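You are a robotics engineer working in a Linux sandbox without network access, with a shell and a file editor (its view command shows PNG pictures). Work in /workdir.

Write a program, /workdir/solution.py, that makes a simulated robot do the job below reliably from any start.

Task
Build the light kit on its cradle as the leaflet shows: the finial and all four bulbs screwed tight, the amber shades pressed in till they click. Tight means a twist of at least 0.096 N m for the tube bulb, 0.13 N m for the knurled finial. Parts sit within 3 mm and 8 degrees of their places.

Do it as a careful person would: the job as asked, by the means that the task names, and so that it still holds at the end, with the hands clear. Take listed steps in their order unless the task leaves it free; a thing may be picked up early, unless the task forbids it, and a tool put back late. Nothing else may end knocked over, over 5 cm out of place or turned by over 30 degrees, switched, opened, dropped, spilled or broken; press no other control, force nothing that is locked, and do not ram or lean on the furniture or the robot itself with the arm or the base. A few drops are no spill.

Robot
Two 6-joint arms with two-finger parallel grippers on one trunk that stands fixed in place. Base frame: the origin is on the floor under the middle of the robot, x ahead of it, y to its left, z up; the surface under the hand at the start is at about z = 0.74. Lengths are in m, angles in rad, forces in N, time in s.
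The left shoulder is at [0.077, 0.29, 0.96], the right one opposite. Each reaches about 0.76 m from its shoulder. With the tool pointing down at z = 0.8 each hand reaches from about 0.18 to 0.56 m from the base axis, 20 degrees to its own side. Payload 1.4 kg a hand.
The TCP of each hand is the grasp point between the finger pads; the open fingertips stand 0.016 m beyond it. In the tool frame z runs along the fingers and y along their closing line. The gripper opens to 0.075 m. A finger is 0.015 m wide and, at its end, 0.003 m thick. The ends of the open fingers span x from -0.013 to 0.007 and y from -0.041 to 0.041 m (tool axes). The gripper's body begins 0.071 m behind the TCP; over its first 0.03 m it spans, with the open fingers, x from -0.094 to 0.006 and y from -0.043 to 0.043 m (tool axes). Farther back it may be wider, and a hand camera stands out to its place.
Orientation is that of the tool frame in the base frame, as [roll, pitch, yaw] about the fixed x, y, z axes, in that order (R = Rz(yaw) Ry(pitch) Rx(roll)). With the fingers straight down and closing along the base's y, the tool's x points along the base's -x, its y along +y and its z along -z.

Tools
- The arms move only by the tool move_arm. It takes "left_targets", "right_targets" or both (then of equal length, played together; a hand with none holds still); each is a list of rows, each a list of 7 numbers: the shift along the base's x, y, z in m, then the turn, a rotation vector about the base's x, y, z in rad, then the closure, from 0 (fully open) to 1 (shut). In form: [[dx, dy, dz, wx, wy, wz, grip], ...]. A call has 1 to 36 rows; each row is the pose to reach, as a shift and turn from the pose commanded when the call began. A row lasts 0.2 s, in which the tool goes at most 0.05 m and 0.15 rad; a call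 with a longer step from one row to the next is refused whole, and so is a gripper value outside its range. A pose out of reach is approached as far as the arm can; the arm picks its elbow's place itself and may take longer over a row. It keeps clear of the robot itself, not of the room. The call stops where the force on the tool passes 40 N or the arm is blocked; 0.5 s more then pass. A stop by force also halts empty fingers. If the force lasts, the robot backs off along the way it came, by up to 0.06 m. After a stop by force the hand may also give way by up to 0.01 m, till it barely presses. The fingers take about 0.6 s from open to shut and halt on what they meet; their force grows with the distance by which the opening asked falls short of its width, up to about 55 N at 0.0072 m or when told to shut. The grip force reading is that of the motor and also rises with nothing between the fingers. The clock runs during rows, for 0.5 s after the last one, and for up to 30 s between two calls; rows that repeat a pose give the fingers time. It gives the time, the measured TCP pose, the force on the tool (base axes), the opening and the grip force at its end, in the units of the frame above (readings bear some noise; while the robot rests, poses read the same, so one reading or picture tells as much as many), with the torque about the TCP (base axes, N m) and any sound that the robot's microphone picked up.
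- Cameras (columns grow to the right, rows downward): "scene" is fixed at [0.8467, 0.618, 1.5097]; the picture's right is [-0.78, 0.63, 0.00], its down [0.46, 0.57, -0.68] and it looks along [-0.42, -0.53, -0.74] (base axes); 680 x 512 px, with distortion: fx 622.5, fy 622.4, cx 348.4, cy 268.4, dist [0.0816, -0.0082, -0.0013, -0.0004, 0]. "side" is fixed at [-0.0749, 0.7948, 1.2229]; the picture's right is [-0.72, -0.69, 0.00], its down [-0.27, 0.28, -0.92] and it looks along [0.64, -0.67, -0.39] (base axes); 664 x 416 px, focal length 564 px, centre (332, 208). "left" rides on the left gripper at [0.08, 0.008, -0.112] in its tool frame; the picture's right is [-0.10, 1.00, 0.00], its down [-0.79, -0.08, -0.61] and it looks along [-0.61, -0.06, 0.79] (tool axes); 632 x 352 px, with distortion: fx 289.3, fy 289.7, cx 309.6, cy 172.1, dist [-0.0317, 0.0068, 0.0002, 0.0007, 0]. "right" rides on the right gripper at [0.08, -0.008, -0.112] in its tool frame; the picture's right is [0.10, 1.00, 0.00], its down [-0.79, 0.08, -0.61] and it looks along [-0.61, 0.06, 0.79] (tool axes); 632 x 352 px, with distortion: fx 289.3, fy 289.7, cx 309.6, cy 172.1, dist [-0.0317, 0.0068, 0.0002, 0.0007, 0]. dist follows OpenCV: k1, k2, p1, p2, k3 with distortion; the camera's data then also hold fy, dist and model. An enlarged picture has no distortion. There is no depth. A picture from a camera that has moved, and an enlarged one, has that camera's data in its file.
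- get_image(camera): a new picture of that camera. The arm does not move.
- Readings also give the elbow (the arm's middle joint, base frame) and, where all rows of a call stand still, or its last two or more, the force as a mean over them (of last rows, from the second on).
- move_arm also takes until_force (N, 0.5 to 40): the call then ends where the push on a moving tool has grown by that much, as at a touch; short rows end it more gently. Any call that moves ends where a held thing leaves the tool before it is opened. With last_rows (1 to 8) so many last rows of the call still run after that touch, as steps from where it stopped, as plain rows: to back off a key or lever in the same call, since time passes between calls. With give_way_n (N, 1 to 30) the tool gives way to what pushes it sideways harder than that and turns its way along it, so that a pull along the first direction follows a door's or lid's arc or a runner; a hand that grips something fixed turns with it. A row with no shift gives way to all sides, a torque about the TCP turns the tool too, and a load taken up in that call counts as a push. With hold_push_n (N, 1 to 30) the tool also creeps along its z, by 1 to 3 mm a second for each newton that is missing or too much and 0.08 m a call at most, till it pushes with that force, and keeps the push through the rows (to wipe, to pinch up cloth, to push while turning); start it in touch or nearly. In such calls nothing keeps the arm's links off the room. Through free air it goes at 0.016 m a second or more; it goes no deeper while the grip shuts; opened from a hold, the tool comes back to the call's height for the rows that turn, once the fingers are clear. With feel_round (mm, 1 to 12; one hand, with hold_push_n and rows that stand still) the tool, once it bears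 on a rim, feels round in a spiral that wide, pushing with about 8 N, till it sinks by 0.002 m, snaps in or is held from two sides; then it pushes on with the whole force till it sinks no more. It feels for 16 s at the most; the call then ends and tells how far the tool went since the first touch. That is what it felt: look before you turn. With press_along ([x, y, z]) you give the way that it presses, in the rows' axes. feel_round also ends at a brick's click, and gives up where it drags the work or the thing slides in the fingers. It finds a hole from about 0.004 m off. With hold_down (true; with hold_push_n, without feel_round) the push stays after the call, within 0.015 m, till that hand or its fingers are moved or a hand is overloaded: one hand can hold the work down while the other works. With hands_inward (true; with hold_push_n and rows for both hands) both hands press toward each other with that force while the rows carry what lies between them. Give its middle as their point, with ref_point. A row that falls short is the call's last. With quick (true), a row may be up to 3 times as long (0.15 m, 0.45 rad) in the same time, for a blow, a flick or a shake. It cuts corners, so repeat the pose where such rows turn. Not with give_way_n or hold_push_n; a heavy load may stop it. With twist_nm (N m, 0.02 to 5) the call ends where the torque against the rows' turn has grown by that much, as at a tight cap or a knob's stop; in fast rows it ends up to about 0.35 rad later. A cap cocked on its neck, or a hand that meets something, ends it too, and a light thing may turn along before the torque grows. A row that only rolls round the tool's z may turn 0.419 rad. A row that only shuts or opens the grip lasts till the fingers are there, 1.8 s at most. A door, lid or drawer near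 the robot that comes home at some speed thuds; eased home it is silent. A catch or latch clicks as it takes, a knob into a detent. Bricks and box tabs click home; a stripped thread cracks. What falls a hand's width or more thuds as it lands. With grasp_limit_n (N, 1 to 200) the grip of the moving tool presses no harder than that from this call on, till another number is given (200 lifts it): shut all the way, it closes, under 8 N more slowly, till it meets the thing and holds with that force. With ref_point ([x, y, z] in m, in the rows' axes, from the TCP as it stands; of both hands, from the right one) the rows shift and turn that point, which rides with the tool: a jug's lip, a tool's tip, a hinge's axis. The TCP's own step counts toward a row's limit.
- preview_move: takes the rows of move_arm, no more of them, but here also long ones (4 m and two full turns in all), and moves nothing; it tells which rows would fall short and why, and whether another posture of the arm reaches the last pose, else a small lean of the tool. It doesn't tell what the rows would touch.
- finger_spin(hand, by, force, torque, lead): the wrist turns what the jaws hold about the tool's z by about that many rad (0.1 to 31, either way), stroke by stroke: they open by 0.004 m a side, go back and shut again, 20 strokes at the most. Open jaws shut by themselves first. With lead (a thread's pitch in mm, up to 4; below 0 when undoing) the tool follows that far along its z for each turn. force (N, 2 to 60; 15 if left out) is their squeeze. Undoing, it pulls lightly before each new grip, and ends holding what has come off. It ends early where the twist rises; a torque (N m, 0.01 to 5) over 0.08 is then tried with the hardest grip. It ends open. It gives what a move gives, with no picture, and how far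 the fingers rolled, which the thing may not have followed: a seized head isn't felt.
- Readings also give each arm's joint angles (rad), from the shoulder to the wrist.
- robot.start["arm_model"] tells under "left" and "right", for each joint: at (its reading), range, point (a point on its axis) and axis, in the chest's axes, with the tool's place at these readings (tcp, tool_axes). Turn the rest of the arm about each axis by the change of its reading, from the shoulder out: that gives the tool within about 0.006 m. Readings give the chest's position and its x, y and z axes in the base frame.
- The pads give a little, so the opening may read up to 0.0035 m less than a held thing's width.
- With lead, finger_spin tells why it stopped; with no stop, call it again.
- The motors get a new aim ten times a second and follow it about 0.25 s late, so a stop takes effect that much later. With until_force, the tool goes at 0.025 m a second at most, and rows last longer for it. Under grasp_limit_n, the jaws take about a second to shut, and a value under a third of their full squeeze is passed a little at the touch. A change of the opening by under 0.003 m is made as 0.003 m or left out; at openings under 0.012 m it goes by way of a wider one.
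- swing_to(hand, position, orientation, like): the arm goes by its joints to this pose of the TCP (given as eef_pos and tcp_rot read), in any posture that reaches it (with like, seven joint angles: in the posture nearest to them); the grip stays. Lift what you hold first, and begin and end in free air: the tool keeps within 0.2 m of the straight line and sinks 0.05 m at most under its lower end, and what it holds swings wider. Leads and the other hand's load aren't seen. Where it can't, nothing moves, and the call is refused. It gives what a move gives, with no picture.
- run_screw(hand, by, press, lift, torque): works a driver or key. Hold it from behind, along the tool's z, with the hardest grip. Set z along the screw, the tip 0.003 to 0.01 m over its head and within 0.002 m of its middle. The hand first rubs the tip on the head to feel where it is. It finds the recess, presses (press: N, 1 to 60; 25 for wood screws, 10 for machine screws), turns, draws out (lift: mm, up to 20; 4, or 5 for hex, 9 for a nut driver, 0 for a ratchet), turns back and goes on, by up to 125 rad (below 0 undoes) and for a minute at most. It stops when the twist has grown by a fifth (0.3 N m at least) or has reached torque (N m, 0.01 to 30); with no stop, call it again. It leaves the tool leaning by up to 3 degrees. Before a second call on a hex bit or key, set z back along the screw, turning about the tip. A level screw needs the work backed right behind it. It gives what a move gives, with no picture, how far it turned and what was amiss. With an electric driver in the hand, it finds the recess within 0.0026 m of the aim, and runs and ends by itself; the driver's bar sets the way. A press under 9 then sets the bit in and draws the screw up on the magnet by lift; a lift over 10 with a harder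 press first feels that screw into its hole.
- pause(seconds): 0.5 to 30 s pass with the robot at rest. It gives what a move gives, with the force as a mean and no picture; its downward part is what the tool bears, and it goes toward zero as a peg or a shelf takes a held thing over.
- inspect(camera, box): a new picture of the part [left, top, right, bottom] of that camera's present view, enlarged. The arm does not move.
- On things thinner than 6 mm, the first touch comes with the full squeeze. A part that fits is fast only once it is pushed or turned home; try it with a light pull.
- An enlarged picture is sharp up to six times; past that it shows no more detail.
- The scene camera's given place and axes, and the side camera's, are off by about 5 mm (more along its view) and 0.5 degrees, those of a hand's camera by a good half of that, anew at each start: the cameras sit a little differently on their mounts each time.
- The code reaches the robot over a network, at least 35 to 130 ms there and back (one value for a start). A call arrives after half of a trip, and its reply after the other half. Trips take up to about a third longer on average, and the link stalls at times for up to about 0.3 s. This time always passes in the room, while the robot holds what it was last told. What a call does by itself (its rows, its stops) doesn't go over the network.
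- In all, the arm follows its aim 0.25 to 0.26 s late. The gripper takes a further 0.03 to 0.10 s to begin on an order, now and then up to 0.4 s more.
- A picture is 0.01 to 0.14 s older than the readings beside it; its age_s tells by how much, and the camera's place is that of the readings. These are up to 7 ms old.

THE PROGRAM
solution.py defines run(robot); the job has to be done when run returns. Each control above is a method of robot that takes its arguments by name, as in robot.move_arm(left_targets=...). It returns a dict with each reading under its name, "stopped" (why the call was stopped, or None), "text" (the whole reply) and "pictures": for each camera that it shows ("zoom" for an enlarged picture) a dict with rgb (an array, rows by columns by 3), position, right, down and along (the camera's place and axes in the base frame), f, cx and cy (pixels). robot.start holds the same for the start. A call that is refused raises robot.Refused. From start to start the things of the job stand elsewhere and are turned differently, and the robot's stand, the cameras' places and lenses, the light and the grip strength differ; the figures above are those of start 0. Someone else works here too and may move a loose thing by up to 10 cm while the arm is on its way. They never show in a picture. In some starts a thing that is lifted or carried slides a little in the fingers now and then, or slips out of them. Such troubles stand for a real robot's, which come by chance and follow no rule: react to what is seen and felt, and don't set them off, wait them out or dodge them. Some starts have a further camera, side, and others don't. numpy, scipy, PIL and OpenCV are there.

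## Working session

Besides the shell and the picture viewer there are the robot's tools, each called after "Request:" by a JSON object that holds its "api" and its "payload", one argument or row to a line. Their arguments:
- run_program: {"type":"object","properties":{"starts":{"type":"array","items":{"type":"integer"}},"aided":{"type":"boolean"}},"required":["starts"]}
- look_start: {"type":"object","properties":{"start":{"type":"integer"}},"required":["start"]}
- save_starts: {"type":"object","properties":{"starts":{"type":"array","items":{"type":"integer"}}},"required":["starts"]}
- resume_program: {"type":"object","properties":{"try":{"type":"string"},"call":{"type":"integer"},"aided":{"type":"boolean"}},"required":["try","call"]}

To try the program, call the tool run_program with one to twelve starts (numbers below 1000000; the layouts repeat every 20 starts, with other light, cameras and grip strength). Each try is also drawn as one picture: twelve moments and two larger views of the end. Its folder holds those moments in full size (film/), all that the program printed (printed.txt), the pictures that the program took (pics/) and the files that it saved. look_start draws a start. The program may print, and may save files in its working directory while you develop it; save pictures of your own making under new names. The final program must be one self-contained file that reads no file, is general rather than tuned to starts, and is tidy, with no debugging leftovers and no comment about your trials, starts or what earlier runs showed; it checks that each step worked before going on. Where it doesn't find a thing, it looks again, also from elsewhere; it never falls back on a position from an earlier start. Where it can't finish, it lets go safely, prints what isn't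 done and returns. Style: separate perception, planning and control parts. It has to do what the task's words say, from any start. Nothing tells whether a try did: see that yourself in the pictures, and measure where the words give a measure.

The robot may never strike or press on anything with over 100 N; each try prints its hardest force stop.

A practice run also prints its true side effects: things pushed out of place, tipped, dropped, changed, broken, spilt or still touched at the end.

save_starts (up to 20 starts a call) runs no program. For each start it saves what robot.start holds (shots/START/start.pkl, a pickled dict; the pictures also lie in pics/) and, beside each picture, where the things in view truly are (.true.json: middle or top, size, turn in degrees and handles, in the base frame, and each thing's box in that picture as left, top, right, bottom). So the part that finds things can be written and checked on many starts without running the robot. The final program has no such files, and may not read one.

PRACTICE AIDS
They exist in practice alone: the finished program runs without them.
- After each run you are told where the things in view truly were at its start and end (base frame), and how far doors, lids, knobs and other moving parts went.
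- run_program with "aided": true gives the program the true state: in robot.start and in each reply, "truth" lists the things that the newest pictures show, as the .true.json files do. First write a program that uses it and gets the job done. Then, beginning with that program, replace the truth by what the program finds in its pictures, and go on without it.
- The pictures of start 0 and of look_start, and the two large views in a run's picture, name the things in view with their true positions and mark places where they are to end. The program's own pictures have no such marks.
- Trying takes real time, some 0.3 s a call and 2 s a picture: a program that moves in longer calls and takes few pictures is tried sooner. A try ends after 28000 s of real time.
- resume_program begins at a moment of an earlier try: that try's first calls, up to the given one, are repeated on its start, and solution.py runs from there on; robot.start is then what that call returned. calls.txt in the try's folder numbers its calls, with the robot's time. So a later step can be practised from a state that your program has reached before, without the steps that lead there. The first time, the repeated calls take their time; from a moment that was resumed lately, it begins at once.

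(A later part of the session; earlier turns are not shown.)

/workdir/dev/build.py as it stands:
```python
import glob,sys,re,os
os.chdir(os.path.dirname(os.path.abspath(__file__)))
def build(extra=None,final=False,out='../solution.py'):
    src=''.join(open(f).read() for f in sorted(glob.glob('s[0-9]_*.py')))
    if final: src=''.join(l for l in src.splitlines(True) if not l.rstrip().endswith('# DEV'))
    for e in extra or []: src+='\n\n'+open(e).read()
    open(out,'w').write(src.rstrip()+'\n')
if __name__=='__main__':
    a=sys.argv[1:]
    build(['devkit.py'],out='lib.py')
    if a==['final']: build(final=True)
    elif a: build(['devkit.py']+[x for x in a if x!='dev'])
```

```bash
cd /workdir && wc -l dev/s*.py dev/build.py dev/devkit.py
```

```text
   105 dev/s1_base.py
   188 dev/s2_models.py
   441 dev/s3_vision.py
   507 dev/s4_belief.py
   348 dev/s5_plan.py
   166 dev/s6_control.py
   286 dev/s7_job.py
    10 dev/show.py
    12 dev/sv.py
    12 dev/build.py
    97 dev/devkit.py
  2172 total
```

```bash
cd /workdir && cat dev/s7_job.py
```

```text
# ============================================================================
# The job
# ============================================================================


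class Job:
    """Takes the steps of the leaflet one by one, checks each, and mends what goes wrong."""
    ATTEMPTS = 7
    PARKING = dict(left=(0.27, 0.48, 1.02), right=(0.27, -0.42, 1.02))     # in the base frame
    SURVEY = np.array([(x, y, 0) for x in (-0.1, 0.03) for y in (0, 0.22, -0.22)])

    def __init__(self, robot):
        self.robot, self.scene = robot, Scene(robot)
        self.hands = {name: Hand(robot, self.scene, name) for name in self.scene.arms}
        self.hand = None            # the one at work
        self.calibrated = []
        self.todo = leaflet()
        self.setbacks = 0           # at the present place
        self.way_back = None        # how to put the carried part back where it was taken

    # ---- getting to know the scene

    def park(self, hand):
        hand.travel(self.scene.base.pose @ pose(hand_axes(0, 0), self.PARKING[hand.name]))

    def use(self, arm):
        """Puts an arm to work, and the other one out of its way."""
        if self.hand is not self.hands[arm.name]:
            self.hand = self.hands[arm.name]
            self.park(next(hand for hand in self.hands.values() if hand is not self.hand))
        if self.scene.things and arm not in self.calibrated:
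            self.calibrate(arm)

    def calibrate(self, arm):
        """Learns how an arm, its fingers and its camera differ from their readings."""
        views = [viewpoint(arm, np.zeros(3), swing) for swing in (0, 0.6, -0.6)]
        for index, view in enumerate(view for view in views if view is not None):
            self.hand.travel(view)
            self.scene.look(arm, self.scene.things[0])
            for width in (0.022, 0.045, 0.075) * (index == 0):
                self.hand.open(width)
                self.scene.look_at_fingers(arm)
        self.calibrated.append(arm)
        DEV.say('mount', gap(arm.given_mount, arm.camera.local) * 1000)  # DEV

    def watch(self, spot, swing=0.0):
        """Brings a hand's camera over a spot; tells whether one gets there."""
        for arm in sorted(self.scene.arms.values(), key=lambda a: not self.hand or a is not self.hand.arm):
            if viewpoint(arm, spot, swing) is not None:
                self.use(arm)
                self.hand.travel(viewpoint(arm, spot, swing))
                return True
        return False

    def find_kit(self):
        for swing, side in itertools.product((0, 0.5), (0.15, -0.15, 0.45, -0.45)):
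            if self.watch(np.array([0, side, 0]), swing) and self.scene.find_kit(self.hand.arm):
                return
        raise Setback("the kit isn't to be seen")

    def find_parts(self, place):
        """Looks round till all parts are accounted for; one that went missing may also have fallen onto a place."""
        lost = self.scene.lost
        hints = [Solid(place.kind, place.at(height)) for height in (place.rest, *place.entries)
                 if any(norm((spot - place.foot)[:2]) < 0.03 for spot in lost)]
        for swing, spot in itertools.product((0, 0.6, -0.6), [*lost, *self.SURVEY]):
            if self.scene.missing() and self.watch(spot, swing):
                self.scene.discover(self.hand.arm, bool(lost or swing), hints)
        self.scene.lost = []
        DEV.missing(self)  # DEV

    # ---- bringing a part to its place

    def check_sight(self, part, look):
        """Looks at a part; fails if it isn't there."""
        if not look(self.hand.arm, part):
            DEV.tell('unseen', part)  # DEV
            self.scene.forget(part)
            raise Setback(f"the {part.kind} isn't where it should be")
        DEV.tell('seen', part)  # DEV

    def grip(self, part, plan, look):
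        """Closes the fingers round a part; `look` finds it anew and tells whether it is there."""
        hand, above = self.hand, plan.hold.rise(part.pose)

        def grasp(rise):
            return shifted(plan.hold.tool(part.pose, plan.take_spin), UP * rise)

        hand.set_opening(open_width(part.kind))
        hand.travel(grasp(above))
        self.check_sight(part, look)
        if self.scene.lost and not self.setbacks:
            raise Setback("a part has been moved")
        hand.settle(grasp(above), 3 * MM, 6 * MM)
        hand.glide(grasp(7 * MM), until_force=8)
        self.check_sight(part, look)
        DEV.say('line', gap(hand.pose, grasp(7 * MM)) * 1000)  # DEV
        if norm(gap(hand.pose, grasp(7 * MM))[:3]) > 12 * MM:
            raise Setback(f"the {hand.name} hand is off its line")
        hand.settle(grasp(0), 1.5 * MM, 1.5 * MM)
        hand.squeeze(part.kind)

    def take(self, part, plan):
        """Picks a part up, and checks that it hasn't slid in the fingers."""
        hand = self.hand
        self.grip(part, plan, self.scene.look_at_loose)
        self.way_back = spare_place(part.kind, part.pose), plan.hold, plan.take_spin
        self.scene.attach(hand.arm, part, plan.hold.height)
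        hand.part = part
        hand.glide(shifted(hand.pose, UP * 40 * MM))
        DEV.lifted(self)  # DEV
        self.scene.look_at_held(hand.arm, part)
        DEV.tell('held', part)  # DEV
        if norm(carry(part.local, UP * plan.hold.height) - UP * plan.hold.setback) > 7 * MM:
            raise Setback(f"the {part.kind} slid in the fingers")

    def insert(self, place, hold, spin):
        """Carries the part over a place and lowers it there, looking before each narrow passage.

        Its distance from the camera is what is least sure, so further tries aim a little nearer or farther.
        """
        hand, part = self.hand, self.hand.part
        outward = unit(hold.tool(place.home, spin)[:3, 0] * (-1, -1, 0))

        def at(height, aim=0.0):
            return hold.carrying(part, shifted(place.at(height), outward * aim), spin)

        hand.travel(at(place.entries[0] + 30 * MM))
        for entry, floor in zip(place.entries, [*place.entries[1:] + 15 * MM, place.rest]):
            for aim in np.array([0, -1.5, 0, -3, 1.5]) * MM:
                for rise, sideways in ((10 * MM, 2 * MM), (5 * MM, 0.9 * MM)):
                    self.scene.look_at_held(hand.arm, part)
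                    hand.settle(at(entry + rise, aim), sideways, 3 * MM)
                DEV.tell('over', part)  # DEV
                hand.lower(at(floor - 6 * MM, aim))
                DEV.tell('down', part)  # DEV
                if abs(part.foot[2] - floor) < 3.5 * MM or floor > part.foot[2] > place.rest:
                    break
                hand.glide(at(entry + 10 * MM))
            else:
                raise Setback(f"the {part.kind} doesn't go down onto the {place.name}")

    def release(self, place):
        """Lets go of the carried part, backs off, and checks that it sits at a place."""
        hand, part, on_kit = self.hand, self.hand.part, place in self.todo
        hand.open(open_width(part.kind))
        part.put(place.at(place.rest), spread((0.5, 0.5, 1.5) if on_kit else (2, 2, 0.3), 0.5))
        hand.glide(shifted(hand.pose, UP * 25 * MM))
        self.check_sight(part, self.scene.look_at_mounted if on_kit else self.scene.look_at_loose)
        if part.foot[2] > place.rest + 2.5 * MM:
            raise Setback(f"the {part.kind} sits too high")

    def supply(self, place):
        """Brings a loose part to its place, if need be by way of spots where it is turned or changes hands."""
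        for _ in range(4):
            found = plan_supply(self.scene, place, self.hand.arm, 3 * MM) or plan_supply(self.scene, place, self.hand.arm, MM)
            if not found:
                for part in self.scene.loose(place.kind):
                    self.scene.forget(part)
                raise Setback(f"no {place.kind} is within reach")
            part, goal, plan = found
            DEV.plan(part, goal, plan)  # DEV
            self.use(plan.arm)
            self.take(part, plan)
            screwed = goal is place and place.kind in THREADS
            self.insert(goal, plan.hold, plan.sweep[1] if screwed else plan.put_spin)
            if screwed:
                self.hand.turn_screw(place, plan.sweep[0], push=2)
            self.release(goal)
            if goal is place:
                place.part, part.mounted = part, True
                return
        raise Setback(f"the {place.kind} didn't get to its place")

    # ---- making it fast

    def regrip(self, place):
        """Grips the part at a place in the way that is best for working on it; gives that plan."""
        plan = plan_work(self.scene, place, self.hand.arm, 3 * MM) or plan_work(self.scene, place, self.hand.arm, MM)
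        if not plan:
            raise Setback(f"the {place.name} is out of reach")
        DEV.plan(place.part, place, plan)  # DEV
        self.use(plan.arm)
        self.grip(place.part, plan, self.scene.look_at_mounted)
        return plan

    def screw_down(self, place):
        """Turns a threaded part, stroke by stroke, till it is both down and tight."""
        plan, part = self.regrip(place), place.part
        hand, (pitch, tight) = self.hand, THREADS[place.kind]

        def grasp(spin):
            return plan.hold.tool(pose(p=part.foot), spin)

        turns = 2 + 1.5 * (part.foot[2] - place.foot[2]) / pitch
        for _ in range(2 + int(2 * np.pi * turns / np.ptp(plan.sweep))):
            twist = hand.tighten(place, plan.sweep[0]) if hand.turn_screw(place, plan.sweep[0]) else 0
            DEV.say('stroke', (plan.sweep[1] - yaw_of(hand.pose)) // DEG, 'twist %.2f %.2f' % (hand.twist, twist), 'w %.1f' % (hand.arm.opening * 1000), end=' ')  # DEV
            hand.open(open_width(part.kind))
            part.put(place.at(part.foot[2]), spread((0.2, 0.2, 1.5), 0.3))
            hand.follow(grasp(np.linspace(yaw_of(hand.pose), plan.sweep[1], 3 + int(np.ptp(plan.sweep) / 0.13))[1:]))
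            self.scene.look(hand.arm, part)
            print('z %.1f sup %.2f' % (part.foot[2] * 1000, part.support))  # DEV
            if twist > tight + 0.1 and part.foot[2] < place.foot[2] + 1.2 * MM:
                return
            hand.settle(grasp(plan.sweep[1]), 1.5 * MM, 2 * MM)
            hand.squeeze(part.kind)
        raise Setback(f"the {place.name} doesn't get tight")

    def press_home(self, place):
        """Presses a shade into its cup, harder each time, till it clicks."""
        self.regrip(place)
        hand, clicked = self.hand, False
        for force in (24, 30, 36):
            hand.press(force)
            clicked = "snap" in hand.heard or "click" in hand.heard
            if clicked:
                break
        hand.open(open_width(place.kind))
        hand.glide(shifted(hand.pose, UP * 25 * MM))
        self.scene.look_at_mounted(hand.arm, place.part)
        DEV.tell('pressed', place.part)  # DEV
        if not clicked:
            raise Setback(f"the {place.name} doesn't click")

    # ---- the whole

    def recover(self):
        """Gets the hand empty and clear after a setback."""
        hand, way_back, self.way_back = self.hand, self.way_back, None
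        if hand.part and hand.holds(hand.part.kind):
            if way_back:
                self.insert(*way_back)
                self.release(way_back[0])
                return
            hand.lower(shifted(hand.pose, -UP * hand.part.shape.lowest(hand.part.pose)))
        if hand.part:
            self.scene.forget(hand.part)
        hand.open(min(max(hand.arm.opening + 2 * FINGER_ROOM, 0.03), 0.075) if hand.closure == 1 else hand.arm.opening)
        hand.glide(shifted(hand.pose, UP * 40 * MM))

    def fill(self, place):
        if not self.scene.things:
            self.find_kit()
        supplied = place.part in self.scene.things
        if self.scene.lost or not (supplied or self.scene.loose(place.kind)):
            self.find_parts(place)
        if place not in self.todo: raise Setback('skipped')  # DEV
        if not supplied:
            self.supply(place)
        if place.kind in THREADS:
            self.screw_down(place)
        elif place.kind == "shade":
            self.press_home(place)

    def attempt(self, step, *arguments):
        """Takes a step; tells whether it went well."""
        try:
            step(*arguments)
            return True
        except (Setback, self.robot.Refused) as trouble:
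            print("Setback:", trouble)
            return False

    def work(self):
        while self.todo and self.setbacks < self.ATTEMPTS:
            if self.attempt(self.fill, self.todo[0]):
                print("Done:", self.todo.pop(0).name)
                self.setbacks = 0
                DEV.save(self)  # DEV
                if DEV.enough(self): return  # DEV
            else:
                self.setbacks += 1
                DEV.setback(self)  # DEV
                self.scene.belief.loosen(self.scene.base.slot, spread((1, 1, 0), (0, 0, 0.2)))  # the board may have slid
                any(self.attempt(self.recover) for _ in range(3))
        for hand in self.hands.values():
            self.attempt(self.park, hand)
        print("Not done: " + ", ".join(place.name for place in self.todo) if self.todo else "The light kit is built.")


def run(robot):
    return DEV.run(robot)  # DEV
    Job(robot).work()
```

```bash
cd /workdir && cat dev/s1_base.py dev/s2_models.py
```

```text
"""Builds the four-lamp light kit on its cradle.

Order of the leaflet: centre cap, neck, finial, shade cups, sleeves, bulbs, shades.

The file has these parts: geometry, models of the things, perception, planning,
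control, and the job itself. Lengths are in m and angles in rad, unless a name
or a docstring says mm or degrees. A pose is a 4 x 4 matrix.
"""
import functools
import itertools
from dataclasses import dataclass

import cv2
import numpy as np
from scipy.linalg import block_diag
from scipy.spatial import ConvexHull
from scipy.spatial.transform import Rotation

# ============================================================================
# Geometry
# ============================================================================

MM = 0.001
DEG = np.pi / 180
UP = np.array([0.0, 0.0, 1.0])


def norm(v):
    return np.linalg.norm(v, axis=-1)


def unit(v):
    return v / np.maximum(norm(v), 1e-12)[..., None]


def turn(rotvec):
    return Rotation.from_rotvec(rotvec).as_matrix()


def rotvec(R):
    return Rotation.from_matrix(R).as_rotvec()


def pose(R=np.eye(3), p=(0, 0, 0)):
    T = np.zeros(np.broadcast_shapes(np.shape(R)[:-2], np.shape(p)[:-1]) + (4, 4))
    T[..., :3, :3], T[..., :3, 3], T[..., 3, 3] = R, p, 1
    return T


def inv(T):
    return pose(T[:3, :3].T, -T[:3, :3].T @ T[:3, 3])


def carry(T, points):
    """The points as pose T places them; a stack of poses gives a stack of results."""
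    points = np.asarray(points)
    origin = T[..., :3, 3] if points.ndim == 1 else T[..., None, :3, 3]
    return points @ np.swapaxes(T[..., :3, :3], -1, -2) + origin


def shifted(T, by):
    return pose(T[..., :3, :3], T[..., :3, 3] + by)


def moved(T, twist):
    """T shifted by twist[:3] and turned about its own origin by twist[3:]."""
    return pose(turn(twist[3:]) @ T[:3, :3], T[:3, 3] + twist[:3])


def gap(A, B):
    """The twist that takes pose A to pose B."""
    return np.r_[B[:3, 3] - A[:3, 3], rotvec(B[:3, :3] @ A[:3, :3].T)]


def hinge(point, by):
    """The motion that turns about a point by a rotation vector."""
    R = turn(by)
    return pose(R, point - R @ point)


def between(a, b):
    """The shortest rotation vector that takes direction a to direction b."""
    axis = np.cross(a, b)
    return unit(axis) * np.arctan2(norm(axis), a @ b)


def angle_about(axis, a, b):
    """The angle by which direction a has to turn about an axis to face like b."""
    return np.arctan2((axis * np.cross(a, b)).sum(-1), (a * b).sum(-1) - (a * axis).sum(-1) * (b * axis).sum(-1))


def twist_map(R, origin):
    """Turns a twist about `origin`, given in the axes R, into one about the world's origin."""
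    return np.block([[R, np.cross(origin, R.T).T], [np.zeros((3, 3)), R]])


def nearest_rotation(M):
    u, _, vt = np.linalg.svd(M)
    return u @ vt


def hand_axes(yaw, lean):
    """Tool axes with a level closing line; the fingers lean from straight down toward yaw."""
    return turn(np.multiply.outer(yaw, UP)) @ turn([0, -lean, 0]) @ np.diag([-1.0, 1.0, -1.0])


# ============================================================================
# Models of the things
# ============================================================================

COLOURS = {name: np.array(rgb, float) for name, rgb in dict(
    cream=(235, 230, 185), white=(240, 240, 228), black=(50, 50, 45), brass=(225, 175, 65),
    wood=(165, 115, 60), amber=(200, 125, 40), board=(62, 86, 115), table=(235, 208, 145),
    hole=(70, 65, 45), grey=(170, 165, 145), rim=(330, 260, 90)).items()}


class Shape:
    """A solid of revolution about z.

    Each row is (radius, height, colour) in mm; the rows go from below up the
    outside, and a row's colour holds until the next row. A clear shape lets light
    through, a shiny one mirrors its surroundings, and a rounded one has no creases.
    """

    def __init__(self, *rows, clear=False, shiny=False, rounded=False, ends_alike=False):
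        self.clear, self.shiny, self.ends_alike = clear, shiny, ends_alike
        self.paint = np.array([COLOURS[row[2]] for row in rows[:-1]])
        profile = np.array([row[:2] for row in rows], float) * MM
        self.r, self.z = profile.T
        step = np.diff(profile, axis=0)
        self.normal = unit(step[:, ::-1] * (1, -1))
        self.rise = np.where(np.abs(step[:, 1]) < 1e-5, 1e-5, step[:, 1])
        self.slope = step[:, 0] / self.rise
        self.radius, self.height = self.r.max(), self.z.max()
        before, after = np.roll(self.normal, 1, axis=0), self.normal
        self.crease = ((before * after).sum(1) < np.cos(36 * DEG)) & (not rounded) | \
                      (np.roll(self.paint, 1, axis=0) != self.paint).any(1)

    def lowest(self, at):
        """The height of its lowest point at a pose, or at each of a stack of poses."""
        upward = at[..., 2, 2, None]
        return at[..., 2, 3] + (self.z * upward - self.r * np.sqrt(np.maximum(1 - upward ** 2, 0))).min(-1)

    def resting(self, spot, tilt, direction=0.0):
        """Its pose with its middle over a spot on the ground, and its top tilted toward a direction."""
        axes = turn(direction * UP) @ turn([0, tilt, 0])
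        return pose(axes, spot - axes[:, 2] * (1, 1, 0) * self.height / 2 - UP * self.lowest(pose(axes)))

    def contour(self, eye, spacing):
        """Points and tangents of the outline and the creases, as seen from the point eye."""
        far, bearing = np.hypot(*eye[:2]), np.arctan2(eye[1], eye[0])
        out = []
        for i, (nr, nz) in enumerate(self.normal):
            r, z = self.r[i], self.z[i]
            if r > MM:
                count = max(10, int(2 * np.pi * r / spacing))
                a = np.arange(count) * 2 * np.pi / count
                seen = [n[0] * (far * np.cos(a) - r) + n[1] * (eye[2] - z) > 0 for n in self.normal[[i - 1, i]]]
                a = a[seen[0] | seen[1] if self.crease[i] else seen[0] ^ seen[1]] + bearing
                c, s = np.cos(a), np.sin(a)
                out.append(np.c_[r * c, r * s, z + 0 * a, -s, c, 0 * a, i + 0 * a])
            grazing = (r - nz * (eye[2] - z) / nr) / far if nr > 0.05 else 2
            if abs(grazing) < 1:
                dr, dz = self.r[i + 1] - r, self.z[i + 1] - z
                count = max(1, round(np.hypot(dr, dz) / spacing))
                f = (np.arange(count) + 0.5) / count
                for a in bearing + np.arccos(grazing) * np.array([-1, 1]):
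                    way = np.array([dr * np.cos(a), dr * np.sin(a), dz])
                    points = (r * np.cos(a), r * np.sin(a), z) + f[:, None] * way
                    out.append(np.c_[points, np.tile(unit(way), (count, 1)), i + f])
        out = np.vstack(out)
        self.last = out[:, 6]  # DEV
        return out[:, :3], out[:, 3:6]

    def crossings(self, eye, rays):
        """Distance at which each ray enters through each band of the profile (inf: it doesn't)."""
        r_eye = self.r[:-1] + self.slope * (eye[2] - self.z[:-1])
        widen = rays[:, 2:] * self.slope
        a = (rays[:, :2] ** 2).sum(1)[:, None] - widen ** 2
        b = (rays[:, :2] @ eye[:2])[:, None] - r_eye * widen
        disc = b * b - a * (eye[:2] @ eye[:2] - r_eye ** 2)
        t = (-b - np.sign(self.rise) * np.sqrt(np.abs(disc))) / a
        share = (eye[2] + t * rays[:, 2:] - self.z[:-1]) / self.rise
        return np.where((disc > 0) & (share >= 0) & (share <= 1) & (t > 0), t, np.inf)


SHAPES = dict(
    cap=Shape((4.5, 0, "cream"), (28, 0, "grey"), (28, 8, "cream"), (23, 12.3, "cream"), (12, 13.8, "cream"),
              (4.5, 14, "hole"), (4.5, 0, None)),
    neck=Shape((4.5, 0, "black"), (9, 0, "black"), (9, 22, "black"), (4.5, 22, "black"), (4.5, 0, None),
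               ends_alike=True),
    finial=Shape((0, 0, "brass"), (9.2, 0, "brass"), (11, 2.5, "brass"), (11, 14, "brass"), (9.5, 17, "brass"),
                 (5, 20, "brass"), (6.2, 24, "brass"), (3.9, 29.1, "brass"), (0, 30.9, None),
                 shiny=True, rounded=True),
    cup=Shape((10.9, 0, "brass"), (29, 0, "brass"), (29, 12.8, "brass"), (27.6, 12.8, "brass"), (27.6, 2, "brass"),
              (10.9, 2, "brass"), (10.9, 0, None)),
    sleeve=Shape((10.7, 0, "white"), (13, 0, "white"), (13, 34, "white"), (10.7, 34, "grey"), (10.7, 0, None),
                 ends_alike=True),
    bulb=Shape((0, 0, "grey"), (7, 0, "grey"), (7, 14, "white"), (9.6, 18.5, "white"), (14.5, 25.5, "white"),
               (16, 31.4, "white"), (16, 62.2, "white"), (14.5, 69.2, "white"), (9.2, 74.6, "white"),
               (5, 76.2, "white"), (0, 76.4, None)),
    shade=Shape((24.2, 0, "amber"), (25.3, 0, "amber"), (25.3, 11.5, "amber"), (29.4, 21.5, "amber"),
                (29.4, 100, "rim"), (26.5, 100, "amber"), (26.5, 21.5, "amber"), (24.2, 11.5, "amber"),
                (24.2, 0, None), clear=True),
    holder=Shape((7.7, 0, "wood"), (14, 0, "wood"), (14, 18, "wood"), (7.7, 18, "wood"), (7.7, 0, None)),
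    peg=Shape((0, 0, "wood"), (8.8, 0, "wood"), (8.8, 7, "wood"), (0, 7, None)),
    pin=Shape((0, 0, "wood"), (3.7, 0, "wood"), (3.7, 9, "wood"), (0, 9, None)),
    body=Shape((0, 0, "cream"), (57, 0, "cream"), (57, 3.8, "cream"), (56, 5, "cream"), (56, 32, "cream"),
               (53, 42, "cream"), (47.7, 46.5, "cream"), (42, 49.8, "cream"), (25, 51.5, "cream"), (0, 52, None)),
    stud=Shape((0, 52, "brass"), (3.9, 52, "brass"), (3.9, 95.8, "brass"), (1.7, 97.5, "brass"), (0, 97.5, None), rounded=True),
    socket=Shape((0, 0, "wood"), (12, 0, "wood"), (12, 42, "cream"), (21, 42, "grey"), (21, 46, "cream"),
                 (10, 46, "black"), (10, 81.6, "black"), (8.9, 83.8, "black"), (7.8, 83.8, "brass"),
                 (7.8, 65.5, "brass"), (0, 65.5, None)),
)
PARTS = dict(cap=1, neck=1, finial=1, cup=4, sleeve=4, bulb=4, shade=4)
STANDS = dict(bulb="holder", sleeve="peg", neck="pin")      # what keeps a part upright on the board
HOLDER_FLOOR = 3 * MM

# The kit's own frame lies on the board under the stud; x points away from the board's lettering.
SOCKET_SPOTS = 0.105 * np.sqrt(0.5) * np.array([[1, -1, 0], [1, 1, 0], [-1, -1, 0], [-1, 1, 0]])
BOARD = np.array([[-0.195, -0.359], [0.124, -0.359], [0.124, 0.359], [-0.195, 0.359]])
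GROUND = BOARD.min(0) - (0.025, 0.05), BOARD.max(0) + (0.015, 0.08)    # free table; the leaflet stands behind it
TABLE = -9 * MM

# A finger, in tool axes, with y counted outward from its gripping face.
FINGER_BLOCKS = [np.array(block) * MM for block in (
    [(x, y, z) for x, z, thick in ((7, 16, 3), (-9, 16, 3), (7, -16, 9), (-36, -16, 9)) for y in (0, thick)],
    [(x, y, z) for x, z, thick in ((7, -16, 9), (-36, -16, 9), (7, -52, 25), (-70, -52, 25),
                                   (7, -70, 26), (-94, -70, 26)) for y in (0, thick)])]
PALM_BLOCK = np.array(list(itertools.product((-94, 7), (-50, 50), (-101, -63)))) * MM
# Its straight edges that the hand camera sees: two ends, and a point on the finger's side of the edge.
FINGER_EDGES = np.array([[(5.6, 3.67, 10.2), (5.7, 7.82, -12.5), (0, 2, -10)],
                         [(5.9, 10.8, -19.6), (5.7, 23.5, -49.5), (0, 5, -30)],
                         [(-7.8, -0.28, 12.7), (-41.4, 1.31, -24.2), (0, 4, -20)],
                         [(6.51, 0.87, 13.7), (6.65, 2.43, 14.34), (0, 2, 0)]]) * MM


def on_finger(points, side, opening):
    return points * (1, side, 1) + (0, side * opening / 2, 0)


class Linkage:
    """The six joints of an arm, in the base frame: a swing, three parallel hinges, and two at the wrist."""
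    JOINTS = [0, 1, 3, 4, 5, 6]
    WEIGHTS = (15.0, 10.0, 4.0, 8.0)    # N: upper arm, forearm, wrist, hand
    STIFFNESS = np.array([80.0, 80.0, 80.0, 10.0, 10.0, 10.0])  # N m per rad

    def __init__(self, model, chest):
        self.rest, self.range = (np.array(model[key], float)[self.JOINTS] for key in ("at", "range"))
        self.points = carry(chest, np.array(model["point"])[self.JOINTS])
        self.axes = unit(np.array(model["axis"], float)[self.JOINTS]) @ chest[:3, :3].T
        self.home = chest @ pose(nearest_rotation(np.array(model["tool_axes"]).T), model["tcp"])
        self.wrist = self.points[5] + self.axes[5] * ((self.points[4] - self.points[5]) @ self.axes[5])

    def forward(self, angles):
        """The tool's pose, and a point and the direction of each joint's axis."""
        T, points, axes = np.eye(4), [], []
        for point, axis, angle in zip(self.points, self.axes, angles - self.rest):
            points.append(carry(T, point))
            axes.append(T[:3, :3] @ axis)
            T = T @ hinge(point, axis * angle)
        return T @ self.home, np.array(points), np.array(axes)

    def loads(self, angles):
        """The torque that the arm's own weight puts on each joint."""
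        tool, p, axes = self.forward(angles)
        centres = np.array([(p[1] + p[2]) / 2, (p[2] + p[3]) / 2, p[4], carry(tool, (-0.044, 0, -0.11))])
        moments = np.cross(centres - p[:, None], -UP) * np.array(self.WEIGHTS)[:, None]
        borne = np.array([1, 2, 3, 5]) >= np.arange(6)[:, None]
        return ((moments * borne[..., None]).sum(1) * axes).sum(1)

    def torques(self, angles, force):
        """The torque that a force on the tool puts on each joint."""
        tool, p, axes = self.forward(angles)
        return (np.cross(tool[:3, 3] - p, force) * axes).sum(1)

    def inverse(self, tools):
        """Joint angles for a stack of tool poses, and how far the elbow is bent (0: out of reach)."""
        p, a = self.points, self.axes
        motion = tools @ inv(self.home)
        swing = angle_about(a[0], self.wrist - p[0], carry(motion, self.wrist) - p[0])
        motion = hinge(p[0], -swing[:, None] * a[0]) @ motion
        finger_way = motion[:, :3, :3] @ a[5]
        pitch = angle_about(a[1], a[5], finger_way)
        tilt = turn(pitch[:, None] * a[1])
        side = angle_about(tilt @ a[4], tilt @ a[5], finger_way)
        roll = angle_about(finger_way, tilt @ a[4], motion[:, :3, :3] @ a[4])
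        span = carry(motion, self.wrist) - tilt @ (self.wrist - p[3]) - p[1]
        upper, fore = p[2] - p[1], p[3] - p[2]
        bend = np.arccos(np.clip((norm(span) ** 2 - upper @ upper - fore @ fore) / (2 * norm(upper) * norm(fore)), -1, 1))
        elbow = bend - angle_about(a[1], upper, fore)
        lift = angle_about(a[1], upper + turn(elbow[:, None] * a[1]) @ fore, span)
        return self.rest + np.c_[swing, lift, elbow, pitch - lift - elbow, side, roll], bend
```

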